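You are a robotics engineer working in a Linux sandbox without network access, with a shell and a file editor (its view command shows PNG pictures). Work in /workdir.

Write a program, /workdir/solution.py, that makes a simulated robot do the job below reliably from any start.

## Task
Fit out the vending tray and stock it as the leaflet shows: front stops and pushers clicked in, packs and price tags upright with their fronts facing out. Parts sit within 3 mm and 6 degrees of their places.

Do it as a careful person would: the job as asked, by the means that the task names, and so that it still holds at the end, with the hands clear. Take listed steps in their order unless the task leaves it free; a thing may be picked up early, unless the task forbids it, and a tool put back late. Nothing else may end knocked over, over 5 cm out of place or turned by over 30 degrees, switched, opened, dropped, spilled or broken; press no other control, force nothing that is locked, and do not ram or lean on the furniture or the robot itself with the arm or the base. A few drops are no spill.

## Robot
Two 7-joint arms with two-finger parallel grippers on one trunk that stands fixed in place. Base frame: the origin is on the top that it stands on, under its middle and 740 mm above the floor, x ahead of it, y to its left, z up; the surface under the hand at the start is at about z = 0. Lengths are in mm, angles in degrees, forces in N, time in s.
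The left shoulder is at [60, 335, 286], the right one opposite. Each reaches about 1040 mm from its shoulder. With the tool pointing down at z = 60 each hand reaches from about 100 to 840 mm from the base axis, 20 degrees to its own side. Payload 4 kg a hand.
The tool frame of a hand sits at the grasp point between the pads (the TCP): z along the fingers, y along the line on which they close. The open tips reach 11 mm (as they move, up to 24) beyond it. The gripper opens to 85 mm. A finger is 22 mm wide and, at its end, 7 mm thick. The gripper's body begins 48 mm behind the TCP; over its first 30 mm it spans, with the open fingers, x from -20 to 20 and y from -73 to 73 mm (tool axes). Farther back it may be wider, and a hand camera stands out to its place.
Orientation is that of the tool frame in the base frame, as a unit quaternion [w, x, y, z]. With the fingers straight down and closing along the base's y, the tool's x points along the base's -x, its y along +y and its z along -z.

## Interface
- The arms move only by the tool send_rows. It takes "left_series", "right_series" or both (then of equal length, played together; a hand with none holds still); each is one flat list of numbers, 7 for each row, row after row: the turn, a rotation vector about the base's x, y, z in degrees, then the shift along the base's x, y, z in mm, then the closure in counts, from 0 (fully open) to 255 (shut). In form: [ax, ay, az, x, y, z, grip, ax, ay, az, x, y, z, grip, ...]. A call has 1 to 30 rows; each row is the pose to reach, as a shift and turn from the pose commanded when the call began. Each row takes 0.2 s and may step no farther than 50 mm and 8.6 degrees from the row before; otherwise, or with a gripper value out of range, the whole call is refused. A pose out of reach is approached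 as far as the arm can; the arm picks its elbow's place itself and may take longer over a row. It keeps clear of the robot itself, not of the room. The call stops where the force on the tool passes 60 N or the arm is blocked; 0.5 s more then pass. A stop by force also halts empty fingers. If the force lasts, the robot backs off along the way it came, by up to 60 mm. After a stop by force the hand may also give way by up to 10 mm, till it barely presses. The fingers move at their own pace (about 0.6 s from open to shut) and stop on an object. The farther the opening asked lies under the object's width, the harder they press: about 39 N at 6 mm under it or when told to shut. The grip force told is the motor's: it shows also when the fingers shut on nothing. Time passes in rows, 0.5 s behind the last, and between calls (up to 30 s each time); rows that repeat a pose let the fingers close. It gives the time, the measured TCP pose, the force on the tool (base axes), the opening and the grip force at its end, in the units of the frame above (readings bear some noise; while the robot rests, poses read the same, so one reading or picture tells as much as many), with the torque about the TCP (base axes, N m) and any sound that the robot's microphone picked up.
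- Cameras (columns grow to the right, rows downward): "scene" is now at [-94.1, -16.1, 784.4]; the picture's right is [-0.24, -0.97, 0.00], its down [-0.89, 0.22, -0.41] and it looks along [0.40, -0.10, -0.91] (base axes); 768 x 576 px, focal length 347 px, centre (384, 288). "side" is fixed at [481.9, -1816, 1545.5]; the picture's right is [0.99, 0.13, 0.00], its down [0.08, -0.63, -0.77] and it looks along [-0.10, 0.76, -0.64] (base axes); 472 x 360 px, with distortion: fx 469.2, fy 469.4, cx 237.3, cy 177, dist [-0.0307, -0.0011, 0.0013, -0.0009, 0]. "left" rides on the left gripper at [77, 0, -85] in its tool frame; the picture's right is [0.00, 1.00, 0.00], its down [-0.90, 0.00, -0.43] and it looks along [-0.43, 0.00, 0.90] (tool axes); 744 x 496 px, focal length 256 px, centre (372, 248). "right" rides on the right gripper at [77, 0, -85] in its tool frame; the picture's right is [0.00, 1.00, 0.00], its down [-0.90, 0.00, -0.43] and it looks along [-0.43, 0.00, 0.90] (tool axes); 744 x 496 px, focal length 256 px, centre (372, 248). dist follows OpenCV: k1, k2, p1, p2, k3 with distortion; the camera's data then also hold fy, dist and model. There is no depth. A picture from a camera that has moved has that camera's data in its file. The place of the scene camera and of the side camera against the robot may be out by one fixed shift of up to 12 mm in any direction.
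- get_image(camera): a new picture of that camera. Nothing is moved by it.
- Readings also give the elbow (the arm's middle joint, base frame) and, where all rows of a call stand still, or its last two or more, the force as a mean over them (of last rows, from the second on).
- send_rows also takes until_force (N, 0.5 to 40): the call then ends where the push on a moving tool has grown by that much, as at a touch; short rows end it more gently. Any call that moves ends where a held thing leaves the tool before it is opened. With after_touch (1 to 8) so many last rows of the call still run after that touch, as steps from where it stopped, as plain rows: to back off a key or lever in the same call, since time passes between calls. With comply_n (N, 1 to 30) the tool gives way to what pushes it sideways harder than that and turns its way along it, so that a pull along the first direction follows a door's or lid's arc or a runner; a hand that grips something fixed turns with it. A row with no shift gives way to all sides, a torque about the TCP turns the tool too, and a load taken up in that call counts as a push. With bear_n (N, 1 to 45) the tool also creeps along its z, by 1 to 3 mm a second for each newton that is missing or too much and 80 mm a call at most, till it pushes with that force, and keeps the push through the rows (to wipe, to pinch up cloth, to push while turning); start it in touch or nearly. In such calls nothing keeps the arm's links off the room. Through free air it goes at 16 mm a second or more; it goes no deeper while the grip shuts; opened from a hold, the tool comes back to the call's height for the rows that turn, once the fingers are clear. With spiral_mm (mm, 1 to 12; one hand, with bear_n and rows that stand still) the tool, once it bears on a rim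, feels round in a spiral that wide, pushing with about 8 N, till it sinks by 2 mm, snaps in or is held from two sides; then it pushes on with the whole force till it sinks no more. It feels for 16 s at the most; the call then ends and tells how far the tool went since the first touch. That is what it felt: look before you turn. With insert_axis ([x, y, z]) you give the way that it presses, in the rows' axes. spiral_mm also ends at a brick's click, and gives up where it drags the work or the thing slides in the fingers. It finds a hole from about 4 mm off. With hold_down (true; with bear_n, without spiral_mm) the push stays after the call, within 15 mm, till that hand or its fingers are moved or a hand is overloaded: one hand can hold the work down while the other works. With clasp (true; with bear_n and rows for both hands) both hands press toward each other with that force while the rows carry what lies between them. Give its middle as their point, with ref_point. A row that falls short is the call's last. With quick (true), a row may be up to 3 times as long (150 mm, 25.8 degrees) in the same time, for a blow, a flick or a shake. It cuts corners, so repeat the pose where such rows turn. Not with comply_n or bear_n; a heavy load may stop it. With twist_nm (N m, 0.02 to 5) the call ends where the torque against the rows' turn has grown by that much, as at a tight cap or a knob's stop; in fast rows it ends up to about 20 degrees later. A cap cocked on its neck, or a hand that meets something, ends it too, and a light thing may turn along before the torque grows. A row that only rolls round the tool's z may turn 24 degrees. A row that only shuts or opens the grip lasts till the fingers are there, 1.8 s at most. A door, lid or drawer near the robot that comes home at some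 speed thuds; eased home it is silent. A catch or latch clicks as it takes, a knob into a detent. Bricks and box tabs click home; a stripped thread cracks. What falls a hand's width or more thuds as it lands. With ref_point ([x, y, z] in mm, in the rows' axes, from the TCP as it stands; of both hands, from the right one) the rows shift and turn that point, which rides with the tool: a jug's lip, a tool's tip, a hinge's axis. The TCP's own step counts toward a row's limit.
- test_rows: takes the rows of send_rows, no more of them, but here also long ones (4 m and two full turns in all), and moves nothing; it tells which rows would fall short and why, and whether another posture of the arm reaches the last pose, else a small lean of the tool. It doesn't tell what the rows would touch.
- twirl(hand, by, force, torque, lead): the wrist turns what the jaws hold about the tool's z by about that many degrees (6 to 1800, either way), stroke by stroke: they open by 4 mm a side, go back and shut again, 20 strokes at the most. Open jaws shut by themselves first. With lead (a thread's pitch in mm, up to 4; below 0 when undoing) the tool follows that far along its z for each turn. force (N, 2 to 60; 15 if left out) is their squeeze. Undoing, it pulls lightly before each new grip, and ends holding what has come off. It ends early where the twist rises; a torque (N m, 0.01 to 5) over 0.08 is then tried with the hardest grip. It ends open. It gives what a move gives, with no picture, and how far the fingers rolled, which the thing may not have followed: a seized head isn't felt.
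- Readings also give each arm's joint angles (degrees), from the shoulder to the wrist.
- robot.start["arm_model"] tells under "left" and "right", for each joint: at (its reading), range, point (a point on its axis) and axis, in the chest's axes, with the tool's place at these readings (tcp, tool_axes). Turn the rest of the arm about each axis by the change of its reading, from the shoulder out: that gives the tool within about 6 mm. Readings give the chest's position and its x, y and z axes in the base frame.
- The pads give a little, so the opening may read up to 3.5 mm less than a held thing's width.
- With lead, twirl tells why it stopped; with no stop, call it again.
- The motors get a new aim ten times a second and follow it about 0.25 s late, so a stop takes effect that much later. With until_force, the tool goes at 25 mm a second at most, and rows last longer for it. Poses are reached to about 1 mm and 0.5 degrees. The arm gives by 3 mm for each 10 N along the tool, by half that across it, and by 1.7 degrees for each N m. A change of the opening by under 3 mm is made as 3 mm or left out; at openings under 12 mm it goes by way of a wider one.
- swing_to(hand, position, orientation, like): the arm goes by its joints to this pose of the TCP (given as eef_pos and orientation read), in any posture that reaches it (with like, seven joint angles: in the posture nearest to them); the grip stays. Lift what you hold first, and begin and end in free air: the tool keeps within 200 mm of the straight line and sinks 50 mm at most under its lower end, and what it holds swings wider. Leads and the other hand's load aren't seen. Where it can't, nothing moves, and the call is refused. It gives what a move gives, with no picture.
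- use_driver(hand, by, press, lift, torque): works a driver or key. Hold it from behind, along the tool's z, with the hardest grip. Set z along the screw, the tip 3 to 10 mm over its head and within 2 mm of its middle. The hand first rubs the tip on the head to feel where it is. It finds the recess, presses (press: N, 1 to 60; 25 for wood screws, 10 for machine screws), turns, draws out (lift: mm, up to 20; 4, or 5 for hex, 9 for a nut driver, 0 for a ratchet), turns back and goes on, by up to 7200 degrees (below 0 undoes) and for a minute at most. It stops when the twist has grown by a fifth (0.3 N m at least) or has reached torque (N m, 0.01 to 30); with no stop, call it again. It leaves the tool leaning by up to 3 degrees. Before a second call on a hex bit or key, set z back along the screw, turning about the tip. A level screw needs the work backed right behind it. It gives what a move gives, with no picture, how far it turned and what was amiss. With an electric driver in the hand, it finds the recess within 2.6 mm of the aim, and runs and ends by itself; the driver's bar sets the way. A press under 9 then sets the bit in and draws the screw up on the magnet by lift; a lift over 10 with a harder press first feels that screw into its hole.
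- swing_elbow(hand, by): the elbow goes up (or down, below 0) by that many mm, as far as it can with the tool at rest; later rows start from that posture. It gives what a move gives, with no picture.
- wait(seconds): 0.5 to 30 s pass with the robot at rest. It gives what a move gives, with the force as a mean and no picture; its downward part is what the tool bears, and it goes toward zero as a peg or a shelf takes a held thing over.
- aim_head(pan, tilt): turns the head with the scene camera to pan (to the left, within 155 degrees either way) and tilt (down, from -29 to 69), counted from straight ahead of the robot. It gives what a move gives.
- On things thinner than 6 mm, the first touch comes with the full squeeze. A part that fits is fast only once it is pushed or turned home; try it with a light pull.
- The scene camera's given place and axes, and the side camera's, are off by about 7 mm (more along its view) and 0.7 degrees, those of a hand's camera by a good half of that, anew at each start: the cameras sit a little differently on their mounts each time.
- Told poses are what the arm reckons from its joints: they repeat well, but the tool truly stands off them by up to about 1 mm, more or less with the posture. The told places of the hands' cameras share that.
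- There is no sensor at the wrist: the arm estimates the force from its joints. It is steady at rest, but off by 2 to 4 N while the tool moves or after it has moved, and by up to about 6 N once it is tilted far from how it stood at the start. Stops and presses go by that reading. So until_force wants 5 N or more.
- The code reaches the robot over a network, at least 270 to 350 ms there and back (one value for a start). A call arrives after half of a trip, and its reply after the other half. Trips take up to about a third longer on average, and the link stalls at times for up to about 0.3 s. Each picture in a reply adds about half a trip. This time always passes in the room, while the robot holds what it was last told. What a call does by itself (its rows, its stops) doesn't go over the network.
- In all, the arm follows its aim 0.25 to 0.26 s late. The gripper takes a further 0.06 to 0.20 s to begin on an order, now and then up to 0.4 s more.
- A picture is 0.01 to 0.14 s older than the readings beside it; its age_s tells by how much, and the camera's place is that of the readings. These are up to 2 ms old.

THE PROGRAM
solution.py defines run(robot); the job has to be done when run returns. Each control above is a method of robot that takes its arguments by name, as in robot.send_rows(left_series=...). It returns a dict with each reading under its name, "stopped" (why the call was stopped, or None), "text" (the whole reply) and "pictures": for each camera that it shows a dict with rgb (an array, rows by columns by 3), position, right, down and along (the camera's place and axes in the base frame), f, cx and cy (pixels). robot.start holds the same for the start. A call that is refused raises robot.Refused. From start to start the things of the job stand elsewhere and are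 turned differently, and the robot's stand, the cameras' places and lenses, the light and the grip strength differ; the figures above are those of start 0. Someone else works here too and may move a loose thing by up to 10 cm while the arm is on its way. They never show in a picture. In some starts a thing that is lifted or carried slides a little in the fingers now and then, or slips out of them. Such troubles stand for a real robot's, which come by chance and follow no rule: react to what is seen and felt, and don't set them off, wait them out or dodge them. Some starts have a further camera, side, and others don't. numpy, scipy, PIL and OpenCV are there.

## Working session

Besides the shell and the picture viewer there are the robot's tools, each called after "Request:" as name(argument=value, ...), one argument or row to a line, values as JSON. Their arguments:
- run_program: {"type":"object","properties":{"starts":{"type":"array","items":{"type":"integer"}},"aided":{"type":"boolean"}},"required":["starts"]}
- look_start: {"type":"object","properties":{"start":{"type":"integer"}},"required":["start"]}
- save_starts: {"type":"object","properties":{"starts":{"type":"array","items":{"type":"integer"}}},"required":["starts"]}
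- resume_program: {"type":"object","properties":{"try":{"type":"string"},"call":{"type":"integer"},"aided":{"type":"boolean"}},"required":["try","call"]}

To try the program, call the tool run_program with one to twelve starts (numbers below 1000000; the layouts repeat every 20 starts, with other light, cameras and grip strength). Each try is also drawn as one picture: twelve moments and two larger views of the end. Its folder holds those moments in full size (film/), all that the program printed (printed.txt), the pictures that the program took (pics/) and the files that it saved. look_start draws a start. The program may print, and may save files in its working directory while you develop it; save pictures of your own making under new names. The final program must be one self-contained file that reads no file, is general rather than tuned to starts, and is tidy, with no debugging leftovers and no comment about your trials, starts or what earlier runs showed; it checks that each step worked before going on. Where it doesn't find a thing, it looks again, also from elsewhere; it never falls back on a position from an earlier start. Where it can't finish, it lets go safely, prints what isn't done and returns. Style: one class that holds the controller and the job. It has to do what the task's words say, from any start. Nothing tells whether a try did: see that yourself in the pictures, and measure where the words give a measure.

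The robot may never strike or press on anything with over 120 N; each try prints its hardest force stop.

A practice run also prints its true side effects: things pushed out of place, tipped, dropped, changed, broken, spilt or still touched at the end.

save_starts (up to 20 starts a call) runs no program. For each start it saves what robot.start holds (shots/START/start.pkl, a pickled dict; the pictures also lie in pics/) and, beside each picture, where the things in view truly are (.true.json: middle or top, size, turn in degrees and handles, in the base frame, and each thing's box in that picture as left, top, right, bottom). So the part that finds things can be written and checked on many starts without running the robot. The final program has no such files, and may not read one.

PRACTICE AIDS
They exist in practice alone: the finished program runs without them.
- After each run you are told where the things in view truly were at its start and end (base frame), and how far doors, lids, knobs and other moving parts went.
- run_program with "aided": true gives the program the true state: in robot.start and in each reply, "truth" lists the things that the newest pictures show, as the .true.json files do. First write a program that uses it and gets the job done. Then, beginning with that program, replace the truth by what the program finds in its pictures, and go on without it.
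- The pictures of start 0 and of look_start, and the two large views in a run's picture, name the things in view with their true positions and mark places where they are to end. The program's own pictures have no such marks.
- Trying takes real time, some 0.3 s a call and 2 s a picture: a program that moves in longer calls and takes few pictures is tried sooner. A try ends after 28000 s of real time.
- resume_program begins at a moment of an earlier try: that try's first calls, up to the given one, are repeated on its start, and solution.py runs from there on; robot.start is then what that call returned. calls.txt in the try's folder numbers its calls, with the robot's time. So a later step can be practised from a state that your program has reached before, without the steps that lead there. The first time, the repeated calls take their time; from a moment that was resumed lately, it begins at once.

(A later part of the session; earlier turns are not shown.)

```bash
        return self.state[hand + "_finger_gap"]

    def park(self, hand):
        """Takes an empty hand out of the other's way."""
        y = SIDE[hand] * 440 + (0 if self.tray is None else self.tray[1, 3])
        goal = pointing_down(350, y, 300, SIDE[hand] * 90)
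        if apart(self.tool(hand), goal)[0] > 20:
            self.travel(hand, goal)

    # ------------------------------------------------------------ looking

    def look(self, camera):
        view = make_view(self.robot.get_image(camera=camera)["pictures"][camera])
        view.hand, view.camera = camera, view.told @ self.mounts.get(camera, np.eye(4))
        hands = {hand: placed(self.tool(hand), gripper_boxes(self.state[hand + "_finger_gap"])) for hand in SIDE}
        own = hands.pop(camera, NO_BOXES)[:-3]
        view.screens = np.concatenate([own, *hands.values(), BODY_BOXES, *map(self.arm, SIDE)])
        view.blind = box_mask(view, grown(own, 3))
        return view

    def look_from(self, hand, x, y, z, yaw):
        """A picture with the hand's camera at this place and the fingers open."""
        self.travel(hand, pointing_down(x, y, z, yaw) @ shift(-77, 0, 85), 85.0)
        return self.look(hand)

    def find_tray(self):
        """The tray's rough pose, from the head."""
        for pan, tilt in ((0, 62), (-25, 55), (25, 55), (0, 45)):
            self.state = self.robot.aim_head(pan=pan, tilt=tilt)
            view = self.look("scene")
            score, pose = match_tray(view, (350, 0), 300, range(-30, 31, 3), 3.0)
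            if score > 0.4:
                return view, fit_lines(view, STRIPES, pose, np.array([5, 5, 0.1, 0.1, 0.1, 2]), reaches=(3, 2))[0]
        raise RuntimeError("the tray is not to be seen")

    def survey(self):
        """Finds the tray, sets the cameras right by it, and finds the leaflet and all the parts."""
        for hand in SIDE:
            self.park(hand)
        scene, self.tray = self.find_tray()
        self.leaflet = find_leaflet(scene, self.tray)[1]
        x, y = self.tray[:2, 3]
        over_tray, beside = [scene], []
        for hand, side in SIDE.items():
            over_tray += [self.look_from(hand, x + dx, y + side * dy, z, side * yaw) for dx, dy, z, yaw in (
                (-40, -30, 400, 90), (50, 30, 230, 150), (-10, -50, 155, 90), (-60, 0, 230, 10))]
            beside += [self.look_from(hand, there, y + side * 230, 380, side * 90)
                       for there in (max(x - 110, 230), x + 110)]
            self.park(hand)
        sightings, yaw = [], heading(self.tray, DIVIDER)
        for view in over_tray:
            pose = match_tray(view, (x, y), 30, [yaw], 1.5)[1]
            _, edges, count = fit_lines(view, STRIPES, pose, np.array([5, 5, 8, 1, 1, 2]), reaches=(6, 4, 2))
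            sightings += [(view, edges)] * (count > 40)
        if any(sum(view.hand == hand for view, _ in sightings) < 2 for hand in SIDE):
            raise RuntimeError("the hand cameras do not show the tray")
        self.tray, self.mounts = calibrate(sightings, self.tray)
        for view in over_tray + beside:
            view.camera = view.told @ self.mounts.get(view.hand, np.eye(4))
        self.bench = fit_lines(over_tray[1], FRAME, self.tray, np.array([2, 2, 0.1, 0.1, 0.1, 2]))[0]
        self.leaflet = find_leaflet(scene, self.bench)[1]
        self.account(over_tray + beside)

    def note(self, part, found):
        """Takes over a fit; which way round a print is stays as it was unless the fit shows it better."""
        pose = found.pose
        known = part.pose is not None and difference(part.shape, pose, part.pose)[1] < 30
        if known and (not part.prints or found.lead < min(part.lead, 6)):
            pose = min((pose @ flip for flip in part.shape.alike), key=lambda way: apart(way, part.pose)[1])
        part.pose, part.lead = pose, max(found.lead, part.lead if known else 0)
        part.last = pose[:3, 3]

    def seek(self, views, part, hints):
        """Finds a part in these views, or marks it as missing."""
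        found = sought(views, part, self.standing(part), self.fixtures(), hints)
        if found.merit > LIKELY:
            self.note(part, found)
        else:
            part.pose = None

    def account(self, views):
        for part in self.missing():
            self.seek(views, part, [self.bench @ slot for slot in HOLDER_SLOTS] if part.shape is TAG else [])

    def refresh(self, view, focus=None):
        """Checks the loose parts in view against the picture; those near the focus are measured anew."""
        for part in sorted(self.standing(), key=lambda part: part is not focus):
            if part is focus:
                self.seek([view], part, [part.pose])
            elif not part.place and best_views([view], part, part.pose):
                away = np.linalg.norm(part.pose[:2, 3] - view.camera[:2, 3])
                if away < 0.9 * view.camera[2, 3] + 40:
                    found = judge([view], part, [part.pose], self.standing(part), self.fixtures())
                    if found.share > 0.6 and found.merit < 0.3:
                        part.pose = None
                    elif found.share > 0.8 and found.merit > SURE and view.camera[2, 3] < 260:
                        self.note(part, found)
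        self.account([view])

    def view_of(self, spot, height, used):
        """Looks down on a spot from a side that is not among the directions used before."""
        yaws = np.arange(-150.0, 181.0, 30.0)
        tools = np.array([pointing_down(*spot[:2], height, yaw) @ shift(0.15 * height - 77, 0, 85) for yaw in yaws])
        cost = tightness(hand_clearance(tools, np.full(len(yaws), 85.0), self.obstacles(), 30.0), 10, 30)
        cost += sum(2.0 * (np.abs(wrap(yaws - yaw)) < 70) for yaw in used)
        costs = {hand: cost + reach_cost(hand, tools) + self.shunning(hand, tools)
                 + np.linalg.norm(self.tool(hand)[:2, 3] - spot[:2]) / 400 for hand in SIDE}
        hand = min(costs, key=lambda hand: costs[hand].min())
        if np.isinf(costs[hand].min()):
            return []
        used.append(yaws[costs[hand].argmin()])
        self.park(OTHER[hand])
        self.travel(hand, tools[costs[hand].argmin()], 85.0)
        return [self.look(hand)]

    def search(self):
        """Looks for the missing parts: where they were last, then from the head, then all over the table."""
        x, y = self.tray[:2, 3]
        spots = [(part.last, height) for height in (300, 330) for part in self.missing() if part.last is not None]
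        spots += [None] + [(np.array([there, y + dy]), 400) for dy in (0, 260, -260, 480, -480)
                           for there in (170, x + 130)]
        views, used = [], []
        for spot in spots:
            if not self.missing():
                return
            if spot is None:
                for hand in SIDE:
                    self.park(hand)
            seen = self.view_of(*spot, used) if spot else [self.look("scene")]
            for view in seen:
                self.refresh(view)
            views += seen
            used = used[-1:]
            self.account(views)

    def gauge(self, view, hand):
        """Measures how the held part sits in the fingers."""
        part, tool = self.held(hand), self.tool(hand)
        tilt = 0.3 if part.depth > 8 else 3.0

        def trial(x, z, pitch, loose):
            pose = tool @ shift(x, 0, z) @ turn("y", pitch) @ part.grip
            found = rate([view], part, pose, np.array([6, 0.8, 3, tilt, 6 if loose else 0.7, 0.5]), [],
                         NO_BOXES, (8, 5, 3, 1.5), tool)
            found.merit -= 0.04 * loose + 0.002 * np.hypot(x, z)
            return found

        best = max((trial(x, 0, 0, loose) for x in (0, -3, 3, -6, 6) for loose in (False, True)),
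                   key=lambda found: found.merit)
        if best.merit < SURE:
            best = max([best] + [trial(*start, True) for start in itertools.product(
                (0, -6, 6), (-5, 0, 5, 10), (0, -10, 10))], key=lambda found: found.merit)
        if best.merit > 0.35:
            part.pose = tool @ part.grip
            self.note(part, best)
            part.grip = inverse(tool) @ part.pose
        return best.merit > 0.35

    def tray_in(self, view):
        """The tray's pose as this close view has it."""
        held = [placed(self.tool(hand), self.load(hand)[len(gripper_boxes(0)):]) for hand in SIDE]
        boxes = np.concatenate([part_boxes(self.standing()), self.fixtures(), *held])
        pose, _, count = fit_lines(view, STRIPES, self.tray, np.array([2, 2, 0.3, 0.02, 0.02, 0.4]), boxes, (5, 3, 2))
        return pose if count >= 12 else self.tray

    # ------------------------------------------------------------ planning

    def shunning(self, hand, tools):
        """Extra cost for tool poses like those that have gone wrong."""
        cost = np.zeros(len(tools))
        for who, pose in self.shunned:
            near = np.linalg.norm((tools - pose)[:, :2, 3], axis=1) < 30
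            cost += 3.0 * (who == hand) * near * (np.sum(tools[:, :3, :3] * pose[:3, :3], (1, 2)) > 2.92)
        return cost

    def costs_at(self, hand, part, pose, rise, extras):
        cost, opening = grasp_costs(hand, part, pose, self.obstacles(part), rise, extras)
        return cost + self.shunning(hand, pose @ part.shape.grasps.pose), opening

    def seatings(self, part, place):
        """For each hand: the cost of each grasp at the place, and the part's pose there."""
        ways = np.array([place.pose @ flip for flip in (part.shape.alike[:1] if part.prints else part.shape.alike)])
        found = {}
        for hand in SIDE:
            costs = np.array([self.costs_at(hand, part, self.tray @ way, place.clear, (8,))[0] for way in ways])
            found[hand] = costs.min(0) + seating_costs(part), ways[costs.argmin(0)]
        return found

    def transfer(self, part, giver, first, width, seatings):
        """The best grasp for the other hand to take the part over with, and where."""
        grasps, (x, y) = part.shape.grasps, self.tray[:2, 3]
        cost = seatings[OTHER[giver]][0] + hold_costs(part)
        which = np.argsort(cost)[:min(60, np.isfinite(cost).sum())]
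        cost = cost[which] + tightness(hands_apart(first, width, grasps.pose[which], grasps.width[which]), 4, 14)
        spots = [(380, y + SIDE[giver] * 230, 190), (380, y - SIDE[giver] * 230, 190),
                 (x + 50, 0, 220), (x + 50, 0, 300)]
        best = Record(cost=np.inf)
        for k in np.argsort(cost)[:4]:
            if cost[k] + 0.5 < best.cost:
                extra, pose = meeting_place(giver, first, grasps.pose[which[k]], spots, self.obstacles(part))
                if cost[k] + extra < best.cost:
                    best = Record(cost=cost[k] + extra, grasp=which[k], meeting=pose)
        return best

    def plan(self, part, seatings, present=None):
        """The best way to pick this part up for its place, by one hand alone or to be handed over."""
        level = resting(part, part.pose, self.fixtures())
        pose = level if apart(level, part.pose)[1] < 12 and apart(level, part.pose)[0] < 7 else part.pose
        grasps, options, picks = part.shape.grasps, [], {}
        tools = pose @ grasps.pose
        for hand in SIDE:
            cost, opening = self.costs_at(hand, part, pose, HOVER, (14, 8))
            cost += hold_costs(part) + np.linalg.norm(self.tool(hand)[:2, 3] - pose[:2, 3]) / 1000
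            if hand == present:
                cost -= 0.5 * (np.sum(tools[:, :3, :3] * self.tool(hand)[:3, :3], (1, 2)) > 2.8)
            picks[hand] = cost, opening
            options += [(np.min(cost + seatings[hand][0]), hand, np.argmin(cost + seatings[hand][0]), False)]
        for hand, (cost, _) in picks.items():
            left = cost.copy()
            for _ in range(10):
                k = np.argmin(left)
                if left[k] + 5 >= min(options)[0]:
                    break
                options += [(cost[k] + 4 + self.transfer(part, hand, grasps.pose[k], grasps.width[k], seatings).cost,
                             hand, k, True)]
                left[(np.linalg.norm((tools - tools[k])[:, :3, 3], axis=1) < 12)
                     & (np.sum(tools[:, :3, :3] * tools[k, :3, :3], (1, 2)) > 2.95)] = np.inf
        cost, hand, k, handed = min(options)
        return Record(cost=cost, part=part, pose=pose, hand=hand, grasp=k, tool=tools[k], handed=handed,
                      opening=picks[hand][1][k])

    # ------------------------------------------------------------ handling

    def grip(self, hand, part, k, pose):
        """Shuts the fingers on a part that stands at pose, gently on a pack, and checks the hold."""
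        grasps = part.shape.grasps
        width = grasps.width[k]
        gap = self.set_gap(hand, width - 3 if part.shape in (SMALL_PACK, LARGE_PACK) else max(width - 10, 0))
        if not max(width - 4, 1) < gap < width + 3 or self.state[hand + "_finger_force"] < 8:
            raise RuntimeError(f"the fingers closed to {gap:.1f} mm on a {part.shape.name} {width:.0f} mm wide")
        grip = inverse(self.tool(hand)) @ pose
        nominal = inverse(grasps.pose[k])
        part.grip = shift(*(apply(grip, grasps.contact[k]) - apply(nominal, grasps.contact[k])) * (1, 0, 1)) @ nominal
        part.hand, part.width, part.depth, part.grasp = hand, width, grasps.depth[k], k

    def pick(self, place):
        """Picks up a part for this place after a last close look at it."""
        loose = [part for part in self.standing()
                 if (part.shape, part.colour) == (place.shape, place.colour) and not part.place]
        if not loose:
            raise RuntimeError(f"no {place.colour} {place.shape.name} is to be found")
        there = [part for part in loose if np.linalg.norm((part.pose - self.tray @ place.pose)[:2, 3]) < 25]
        seatings = self.seatings(loose[0], place)
        plan = min((self.plan(part, seatings) for part in there or loose), key=lambda plan: plan.cost)
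        part = plan.part
        for _ in range(4):
            if np.isinf(plan.cost):
                raise RuntimeError(f"no grasp takes a {place.shape.name} to its place")
            hand = plan.hand
            self.park(OTHER[hand])
            self.travel(hand, raised(plan.tool, HOVER), plan.opening)
            self.refresh(self.look(hand), part)
            if self.missing():
                raise RuntimeError(f"a {self.missing()[0].shape.name} is not where it was")
            plan = self.plan(part, seatings, hand)
            gap, angle = apart(self.tool(hand), raised(plan.tool, HOVER))
            if np.isfinite(plan.cost) and plan.hand == hand and gap < 30 and angle < 20:
                break
        else:
            raise RuntimeError(f"the {part.shape.name} does not stay in one place")
        self.gaps[hand] = plan.opening
        self.follow(hand, [raised(plan.tool, HOVER - 8)])
        shallow = part.shape.grasps.depth[plan.grasp] < 8
        try:
            if shallow:
                self.feel(hand, raised(plan.tool, 14), 9)
                self.settle(hand, raised(plan.tool, 14), 0.6)
            self.feel(hand, raised(plan.tool, -5 if shallow else 0), 7 if shallow else 9, 2.0 if shallow else 4.0)
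            if (self.tool(hand) - plan.tool)[2, 3] > 3:
                raise RuntimeError("the fingers met something on their way down")
            if shallow:
                width = part.shape.grasps.width[plan.grasp]
                self.follow(hand, [raised(self.tool(hand), max(tip_reach(width) - tip_reach(plan.opening) - 0.5, 0))])
            self.grip(hand, part, plan.grasp, part.pose)
        except RuntimeError:
            self.shunned.append((hand, plan.tool))
            self.gaps[hand] = plan.opening
            raise
        self.follow(hand, [raised(self.tool(hand), 45)], 15.0)
        return plan, seatings

    def hand_over(self, part, seatings):
        """Passes the held part to the other hand."""
        giver, taker, grasps = part.hand, OTHER[part.hand], part.shape.grasps
        self.gauge(self.look(giver), giver)
        way = self.transfer(part, giver, inverse(part.grip), part.width, seatings)
        if np.isinf(way.cost):
            raise RuntimeError(f"the {part.shape.name} cannot be handed over as it is held")
        self.travel(giver, way.meeting @ inverse(part.grip))
        self.gauge(self.look(giver), giver)
        pose = self.tool(giver) @ part.grip
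        goal = pose @ grasps.pose[way.grasp]
        self.travel(taker, goal @ shift(z=-60), min(grasps.width[way.grasp] + 16, 85))
        self.settle(taker, goal @ shift(z=-25), 0.8)
        width = part.width
        try:
            if self.feel(taker, goal, 9):
                raise RuntimeError("the taking hand met something")
            self.grip(taker, part, way.grasp, pose)
        except RuntimeError:
            self.set_gap(taker, min(grasps.width[way.grasp] + 16, 85))
            self.follow(taker, [goal @ shift(z=-80)], 20.0)
            raise
        self.set_gap(giver, min(width + 12, 85))
        self.follow(giver, [self.tool(giver) @ shift(z=-70)], 20.0)
        self.park(giver)

    def press(self, hand):
        """Pushes the held part home, harder step by step until it clicks; tells whether it did."""
        start, rest = self.tool(hand), self.state[hand + "_wrist_force"][2]
        clicked, force = False, 0.0
        for wanted in (14, 26, 38, 47, 50):
            here = self.tool(hand)
            self.send(hand, in_steps([here, raised(here, -0.3 * max(wanted - force, 1))], 2.0, 3.0))
            force, clicked = self.state[hand + "_wrist_force"][2] - rest, "click" in self.state["text"]
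            if clicked or self.state["stopped"]:
                break
        self.send(hand, [raised(self.tool(hand), 0.3 * max(force - 3, 0) * share) for share in (0.5, 1)])
        return clicked

    def let_go(self, hand, extra=8):
        part = self.held(hand)
        part.hand, part.pose = None, self.tool(hand) @ part.grip
        part.last = part.pose[:3, 3]
        self.set_gap(hand, min(part.width + extra, 85))
        self.follow(hand, [raised(self.tool(hand), 45)], 15.0)

    def seat(self, part, place, seatings):
        """Sets the held part in its place, feeling for the seat."""
        hand = part.hand
        target = seatings[hand][1][part.grasp]
        self.travel(hand, raised(self.tray @ target @ inverse(part.grip), place.clear))
        for probe in PROBES:
            view = self.look(hand)
            self.gauge(view, hand)
            goal = self.tray_in(view) @ shift(*probe) @ target @ inverse(part.grip)
            if apart(self.tool(hand), goal)[1] > 40:
                raise RuntimeError(f"the {part.shape.name} is held the wrong way round")
            self.follow(hand, [raised(goal, (self.tool(hand) - goal)[2, 3])], 15.0)
            if not self.feel(hand, raised(goal, place.entry), 8, 4.0):
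                self.settle(hand, raised(goal, place.entry))
                self.feel(hand, raised(goal, -5), 7, 1.5 if place.entry < 30 else 3.0)
            if (self.tool(hand) - goal)[2, 3] < (4 if place.clicks else 3):
                break
            self.follow(hand, [raised(self.tool(hand), place.clear - (self.tool(hand) - goal)[2, 3])], 15.0)
        else:
            raise RuntimeError(f"the {part.shape.name} does not go into its place")
        clicked = not place.clicks or self.press(hand)
        self.let_go(hand)
        if not clicked:
            raise RuntimeError(f"the {part.shape.name} did not click in")
        self.confirm([self.look(hand)], part, place)

    def confirm(self, views, part, place):
        """Checks in close views that a part sits in its place."""
        tray = self.tray_in(views[0])
        found = judge(views, part, [tray @ place.pose], self.standing(part), self.fixtures())
        gap, angle = difference(part.shape, found.pose, tray @ place.pose)
        turned = part.prints and found.lead > 6 and apart(found.pose, tray @ place.pose)[1] > 90
        if found.merit > 0.4 and gap < 2.0 and angle < 3.5 and not turned:
            part.pose, part.place, place.part = self.tray @ inverse(tray) @ found.pose, place, part
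            part.pose = min((part.pose @ flip for flip in part.shape.alike),
                            key=lambda way: apart(way, self.tray @ place.pose)[1])
            return
        part.place = place.part = None
        self.seek(views, part, [part.pose])
        raise RuntimeError(f"the {place.name} is not seated (off by {gap:.1f} mm and {angle:.1f} degrees)")

    def put_down(self, hand):
        """Sets the held part down on a free spot of the table."""
        part, here = self.held(hand), self.tool(hand)
        level = resting(part, here @ part.grip, NO_BOXES)
        level[:2, 3] = 0
        spots = np.array([shift(x, y) @ turn("z", yaw) @ level for x in range(160, 561, 40)
                          for y in range(-520, 521, 40) for yaw in (0, 90, 180, 270)])
        tools, boxes = spots @ inverse(part.grip), self.obstacles(hand=hand)[1:]
        cost = reach_cost(hand, tools) + np.linalg.norm((tools - here)[:, :2, 3], axis=1) / 200
        cost += tightness(clearance(placed(tools, self.load(hand)), boxes, 40.0), 8, 40)
        goal = tools[np.argmin(cost + self.shunning(hand, tools))]
        self.travel(hand, raised(goal, 20))
        self.feel(hand, raised(goal, -15), 6, 2.0)
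        self.let_go(hand)

    def recover(self):
        """After a step has gone wrong: frees both hands and finds the parts again."""
        for hand in sorted(SIDE, key=lambda hand: bool(self.held(hand))):
            if not self.held(hand):
                self.set_gap(hand, max(self.gaps[hand], self.state[hand + "_finger_gap"] + 4))
            if self.tool(hand)[2, 3] < 150:
                self.follow(hand, [raised(self.tool(hand), 50)], 15.0)
            if self.held(hand):
                self.park(OTHER[hand])
                self.put_down(hand)
        self.search()

    # ------------------------------------------------------------ the leaflet's steps

    def fill(self, place):
        """Brings a part to one place, trying anew after each setback."""
        for attempt in range(7):
            try:
                if attempt or self.missing():
                    self.recover()
                plan, seatings = self.pick(place)
                if plan.handed:
                    self.hand_over(plan.part, seatings)
                self.seat(plan.part, place, seatings)
                return
            except (RuntimeError, self.robot.Refused) as setback:
                print(f"{place.name}: {setback}")

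    def work(self):
        self.survey()
        for place in self.places:
            self.fill(place)
            if not place.part:
                break
        for hand in SIDE:
            self.park(hand)
        undone = [place.name for place in self.places if not place.part]
        print("Not done: " + "; ".join(undone) if undone else "The tray is fitted out and stocked.")


def run(robot):
    Stocker(robot).work()
E
cat > foot.py <<'E'


# ==== development logging (not part of the final program)
import pickle as _pk, time as _tm, traceback as _tb
np.set_printoptions(precision=1, suppress=True, linewidth=200)
_LOG = open("log.txt", "w"); _CTX = []; _N = [0]; _J = [None]
def _L(*a): print(f"{_J[0].state['clock']:6.1f}", *a, file=_LOG, flush=True)
def _d(a, b): return f"{(a - b)[:3, 3]}{turn_between(b, a)}"
def _snap(self):
    return dict(state={k: v for k, v in self.state.items() if k not in ("pictures", "arm_model")}, gaps=dict(self.gaps), mounts=self.mounts, tray=self.tray, bench=self.bench, leaflet=self.leaflet, shunned=list(self.shunned),
                parts=[{**vars(p), "shape": p.shape.name, "place": None if not p.place else [q is p.place for q in self.places].index(True)} for p in self.parts])
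def _wrap(name, after=None, before=None):
    f = getattr(Stocker, name)
    def g(self, *a, **k):
        _J[0] = self
        c = before(self, *a, **k) if before else None
        try: r = f(self, *a, **k)
        except RuntimeError as e:
            if not getattr(e, "told", 0): e.told = 1; _L("!!", name, e)
            raise
        if after: after(self, r, c, *a, **k)
        return r
    setattr(Stocker, name, g)
def _look(self, view, c, cam):
    _N[0] += 1; view.n = _N[0]
    _pk.dump(dict(_snap(self), cam=cam, pic={**_PIC[0], "rgb": cv2.imencode(".png", _PIC[0]["rgb"])[1]}, truth=_PIC[1]), open(f"v{_N[0]:03d}.pkl", "wb"))
    _L("look", _N[0], cam, "call", _PIC[2])
def _send(self, r, c, hand, poses, **k):
    s = self.state; t = [l[:110] for l in s["text"].split("\n") if not l.startswith(("left_", "right_", "chest", "head", "clock", "left joints", "right joints", "stopped in"))]
    _L("  ", hand[0], len(poses), k.get("until_force", ""), "STOP " + s["stopped"][28:75] if s["stopped"] else "", np.array(s[hand + "_eef_pos"]), "e", _d(self.tool(hand), poses[-1]), "F", np.array(s[hand + "_wrist_force"]), "g", s[hand + "_finger_gap"], s[hand + "_finger_force"], *t)
def _true(part):
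    c = apply(part.pose, part.shape.middle)
    m = [t for t in _PIC[1] or [] if np.allclose(sorted(t["size"]), sorted(part.shape.size), atol=1.1) and np.linalg.norm(c - t["centre"]) < 25]
    return f"true-est {m[0]['centre'] - c} yaw {wrap(m[0]['yaw'] + 90 - np.degrees(np.arctan2(part.pose[1, 0], part.pose[0, 0]))):.0f} tilt {m[0]['tilt']}" if m else ""
def _note(self, r, c, part, f):
    _L("    note", part.colour, part.shape.name, apply(part.pose, part.shape.middle), f"t{np.degrees(np.arccos(np.clip(part.pose[2, 2], -1, 1))):.0f} m{f.merit:.2f}({f.parts[0]:.2f},{f.parts[1]:.2f}) sh{f.share:.2f} L{f.lead:.0f}", _true(part))
_PIC = [None, None, 0]
_wrap("look", _look); _wrap("send", _send); _wrap("note", _note)
_wrap("gauge", lambda s, r, c, v, h: _L("  gauge", r, _d(inverse(c), inverse(s.held(h).grip)) and _d(s.held(h).grip @ shift(*s.held(h).shape.middle), c @ shift(*s.held(h).shape.middle))), lambda s, v, h: s.held(h).grip)
_wrap("tray_in", lambda s, r, c, v: _L("  tray", _d(r, s.tray), "same" if r is s.tray else ""))
_wrap("plan", lambda s, r, c, *a: _L("  plan", r.hand, f"{r.cost:.1f}", "handed" if r.handed else "", r.tool[:3, 3], f"lean {lean_of(r.tool):.0f} open {r.opening:.0f} cpu {_tm.process_time() - c:.1f}"), lambda *a: _tm.process_time())
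_wrap("survey", lambda s, r, c: _L("survey", s.tray[:2, 3], f"{heading(s.tray, DIVIDER):.2f} {heading(s.bench, DIVIDER):.2f}", s.bench[:2, 3], s.leaflet[:2, 3], {k: (m[:3, 3], turn_between(np.eye(4), m)) for k, m in s.mounts.items()}, "missing", [p.shape.name for p in s.missing()]))
_wrap("confirm", lambda s, r, c, v, p, pl: _L("OK", pl.name, _d(p.pose, s.tray @ pl.pose), _true(p)))
def _fill(s, place):
    _L("== fill", place.name, "call", _PIC[2]); _pk.dump(_snap(s), open(f"c{_PIC[2]:04d}.pkl", "wb"))
_wrap("fill", None, _fill)
for _n in ("hand_over", "seat", "recover", "put_down", "press"): _wrap(_n, None, lambda s, *a, _n=_n: _L("-", _n))
_wrap("pick")
class _Proxy:
    def __init__(s, r): s._r = r; s.start = r.start; s.Refused = r.Refused
    def __getattr__(s, n):
        def g(**k):
            _PIC[2] += 1; r = getattr(s._r, n)(**k)
            if n == "get_image": _PIC[:2] = r["pictures"][k["camera"]], r.get("truth")
            return r
        return g
def restore(job, c):
    S = {x.name: x for x in (DIVIDER, STOP, PUSHER, TAG, SMALL_PACK, LARGE_PACK)}
    for k in ("gaps", "mounts", "tray", "bench", "leaflet", "shunned"): setattr(job, k, c[k])
    for p, q in zip(job.parts, c["parts"]):
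        vars(p).update(q, shape=S[q["shape"]], place=None if q["place"] is None else job.places[q["place"]])
        if p.place: p.place.part = p
def run(robot):
    job = Stocker(_Proxy(robot))
    if RESUME:
        restore(job, _pk.loads(RESUME)); job.survey = lambda: None
    job.places_all = job.places
    if ONLY:
        f = job.fill
        def fill(p):
            if [q is p for q in job.places].index(True) in ONLY and not p.part: f(p)
            elif not p.part: p.part = True
        job.fill = fill
    try: job.work()
    except Exception: _tb.print_exc(); _L(_tb.format_exc())
    print("cpu", round(_tm.process_time()), "clock", job.state["clock"])
E
cat > build.sh <<'E'
#!/bin/bash
# build.sh            -> final file ; build.sh dev [ONLY-expr] [resume.pkl]
cd /workdir; cat src/[a-f]_*.py > solution.py
if [ "$1" = dev ]; then cat foot.py >> solution.py; echo "ONLY = ${2:-None}" >> solution.py
  if [ -n "$3" ]; then python3 -c "print('RESUME =',open('$3','rb').read())" >> solution.py; else echo "RESUME = None" >> solution.py; fi; fi
python3 -m py_compile solution.py
E
chmod +x build.sh
cat > t3.py <<'E'
from sv import *
print([(s.name,len(s.grasps.pose)) for s in (DIVIDER,STOP,PUSHER,TAG,SMALL_PACK,LARGE_PACK)])
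for s in map(int,sys.argv[1:]):
    f,tray,m=CAL[s]; d=pickle.load(open(f,'rb')); F=pickle.load(open(f'/tmp/found{s}.pkl','rb'))
    J=Stocker(Record(start=d['start'])); J.tray=tray; J.bench=shift(*tray[:2,3]); J.leaflet=F.pop()
    for a,b,P in F:
        p=[p for p in J.parts if p.pose is None and (p.shape.name,p.colour)==(a,b)][0]; p.pose=P
    txt=f'{s}:'; t0=time.time()
    for pl in J.places:
        loose=[p for p in J.standing() if (p.shape,p.colour)==(pl.shape,pl.colour) and not p.place]
        if not loose: txt+=' --'; continue
        se=J.seatings(loose[0],pl); plan=min((J.plan(p,se) for p in loose),key=lambda x:x.cost)
        txt+=f" {pl.shape.name[0]}{pl.shape.name[1]}:{plan.hand[0]}{'H' if plan.handed else ''}{plan.cost:.1f}"+(f"/{lean_of(plan.tool):.0f}" if lean_of(plan.tool)>12 else '')
        if np.isinf(plan.cost): txt+=str(plan.part.pose[:2,3].round())
        plan.part.pose=tray@pl.pose; plan.part.place=pl
    print(txt,f'{time.time()-t0:.0f}s',flush=True)
E
export OMP_NUM_THREADS=1; time timeout 500 python3 t3.py 0 14
```

```text
[('divider', 1052), ('front stop', 922), ('pusher', 1134), ('price tag', 608), ('small pack', 1240), ('large pack', 1864)]
0: di:l0.1 di:l0.1 di:lH6.2 di:linf/90[339. 233.] fr:r1.4 fr:r1.8 fr:rH7.4 pu:l0.3 pu:r0.7 pu:lH8.3/30 pr:r0.4 pr:l0.5 pr:rH7.2 sm:l1.3/15 sm:l1.8 sm:r0.7 sm:r1.1/15 la:r0.4 23s
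14: di:l0.3 di:l0.5 di:r0.4 di:r0.5 fr:r2.3/15 fr:rH7.6 fr:rH8.6/40 pu:l0.3 pu:r2.3/15 pu:rH8.1/30 pr:r3.4/30 pr:l1.5 pr:l0.8 sm:l0.7 sm:l1.0 sm:l0.7 sm:r1.2/15 la:r0.5 27s
real	0m51.239s
user	0m49.342s
sys	0m1.253s
```

```bash
cd /workdir && ls && cat build.sh && wc -l src/*.py && cat foot.py
```

```text
ba.py
base.py
build.sh
cal.pkl
dev.py
e1.py
e2.py
e3.py
e4.py
e5.py
foot.py
lst.py
mk.sh
mont.py
o1.py
o2.py
o3.py
o4.py
o5.py
pics
r5.py
runs
shots
solution.py
src
start0
sv.py
t1.py
t2.py
t3.py
tray_views.pkl
v1.py
x003l.npy
x004r.npy
#!/bin/bash
# build.sh            -> final file ; build.sh dev [ONLY-expr] [resume.pkl]
cd /workdir; cat src/[a-f]_*.py > solution.py
if [ "$1" = dev ]; then cat foot.py >> solution.py; echo "ONLY = ${2:-None}" >> solution.py
  if [ -n "$3" ]; then python3 -c "print('RESUME =',open('$3','rb').read())" >> solution.py; else echo "RESUME = None" >> solution.py; fi; fi
python3 -m py_compile solution.py
  129 src/a_geom.py
  255 src/b_shapes.py
  205 src/c_vision.py
  336 src/d_parts.py
  198 src/e_plan.py
  574 src/f_job.py
 1697 total


# ==== development logging (not part of the final program)
import pickle as _pk, time as _tm, traceback as _tb
np.set_printoptions(precision=1, suppress=True, linewidth=200)
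_LOG = open("log.txt", "w"); _CTX = []; _N = [0]; _J = [None]
def _L(*a): print(f"{_J[0].state['clock']:6.1f}", *a, file=_LOG, flush=True)
def _d(a, b): return f"{(a - b)[:3, 3]}{turn_between(b, a)}"
def _snap(self):
    return dict(state={k: v for k, v in self.state.items() if k not in ("pictures", "arm_model")}, gaps=dict(self.gaps), mounts=self.mounts, tray=self.tray, bench=self.bench, leaflet=self.leaflet, shunned=list(self.shunned),
                parts=[{**vars(p), "shape": p.shape.name, "place": None if not p.place else [q is p.place for q in self.places].index(True)} for p in self.parts])
def _wrap(name, after=None, before=None):
    f = getattr(Stocker, name)
    def g(self, *a, **k):
        _J[0] = self
        c = before(self, *a, **k) if before else None
        try: r = f(self, *a, **k)
        except RuntimeError as e:
            if not getattr(e, "told", 0): e.told = 1; _L("!!", name, e)
            raise
        if after: after(self, r, c, *a, **k)
        return r
    setattr(Stocker, name, g)
def _look(self, view, c, cam):
    _N[0] += 1; view.n = _N[0]
    _pk.dump(dict(_snap(self), cam=cam, pic={**_PIC[0], "rgb": cv2.imencode(".png", _PIC[0]["rgb"])[1]}, truth=_PIC[1]), open(f"v{_N[0]:03d}.pkl", "wb"))
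    _L("look", _N[0], cam, "call", _PIC[2])
def _send(self, r, c, hand, poses, **k):
    s = self.state; t = [l[:110] for l in s["text"].split("\n") if not l.startswith(("left_", "right_", "chest", "head", "clock", "left joints", "right joints", "stopped in"))]
    _L("  ", hand[0], len(poses), k.get("until_force", ""), "STOP " + s["stopped"][28:75] if s["stopped"] else "", np.array(s[hand + "_eef_pos"]), "e", _d(self.tool(hand), poses[-1]), "F", np.array(s[hand + "_wrist_force"]), "g", s[hand + "_finger_gap"], s[hand + "_finger_force"], *t)
def _true(part):
    c = apply(part.pose, part.shape.middle)
    m = [t for t in _PIC[1] or [] if np.allclose(sorted(t["size"]), sorted(part.shape.size), atol=1.1) and np.linalg.norm(c - t["centre"]) < 25]
    return f"true-est {m[0]['centre'] - c} yaw {wrap(m[0]['yaw'] + 90 - np.degrees(np.arctan2(part.pose[1, 0], part.pose[0, 0]))):.0f} tilt {m[0]['tilt']}" if m else ""
def _note(self, r, c, part, f):
    _L("    note", part.colour, part.shape.name, apply(part.pose, part.shape.middle), f"t{np.degrees(np.arccos(np.clip(part.pose[2, 2], -1, 1))):.0f} m{f.merit:.2f}({f.parts[0]:.2f},{f.parts[1]:.2f}) sh{f.share:.2f} L{f.lead:.0f}", _true(part))
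_PIC = [None, None, 0]
_wrap("look", _look); _wrap("send", _send); _wrap("note", _note)
_wrap("gauge", lambda s, r, c, v, h: _L("  gauge", r, _d(inverse(c), inverse(s.held(h).grip)) and _d(s.held(h).grip @ shift(*s.held(h).shape.middle), c @ shift(*s.held(h).shape.middle))), lambda s, v, h: s.held(h).grip)
_wrap("tray_in", lambda s, r, c, v: _L("  tray", _d(r, s.tray), "same" if r is s.tray else ""))
_wrap("plan", lambda s, r, c, *a: _L("  plan", r.hand, f"{r.cost:.1f}", "handed" if r.handed else "", r.tool[:3, 3], f"lean {lean_of(r.tool):.0f} open {r.opening:.0f} cpu {_tm.process_time() - c:.1f}"), lambda *a: _tm.process_time())
_wrap("survey", lambda s, r, c: _L("survey", s.tray[:2, 3], f"{heading(s.tray, DIVIDER):.2f} {heading(s.bench, DIVIDER):.2f}", s.bench[:2, 3], s.leaflet[:2, 3], {k: (m[:3, 3], turn_between(np.eye(4), m)) for k, m in s.mounts.items()}, "missing", [p.shape.name for p in s.missing()]))
_wrap("confirm", lambda s, r, c, v, p, pl: _L("OK", pl.name, _d(p.pose, s.tray @ pl.pose), _true(p)))
def _fill(s, place):
    _L("== fill", place.name, "call", _PIC[2]); _pk.dump(_snap(s), open(f"c{_PIC[2]:04d}.pkl", "wb"))
_wrap("fill", None, _fill)
for _n in ("hand_over", "seat", "recover", "put_down", "press"): _wrap(_n, None, lambda s, *a, _n=_n: _L("-", _n))
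_wrap("pick")
class _Proxy:
    def __init__(s, r): s._r = r; s.start = r.start; s.Refused = r.Refused
    def __getattr__(s, n):
        def g(**k):
            _PIC[2] += 1; r = getattr(s._r, n)(**k)
            if n == "get_image": _PIC[:2] = r["pictures"][k["camera"]], r.get("truth")
            return r
        return g
def restore(job, c):
    S = {x.name: x for x in (DIVIDER, STOP, PUSHER, TAG, SMALL_PACK, LARGE_PACK)}
    for k in ("gaps", "mounts", "tray", "bench", "leaflet", "shunned"): setattr(job, k, c[k])
    for p, q in zip(job.parts, c["parts"]):
        vars(p).update(q, shape=S[q["shape"]], place=None if q["place"] is None else job.places[q["place"]])
        if p.place: p.place.part = p
def run(robot):
    job = Stocker(_Proxy(robot))
    if RESUME:
        restore(job, _pk.loads(RESUME)); job.survey = lambda: None
    job.places_all = job.places
    if ONLY:
        f = job.fill
        def fill(p):
            if [q is p for q in job.places].index(True) in ONLY and not p.part: f(p)
            elif not p.part: p.part = True
        job.fill = fill
    try: job.work()
    except Exception: _tb.print_exc(); _L(_tb.format_exc())
    print("cpu", round(_tm.process_time()), "clock", job.state["clock"])
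```

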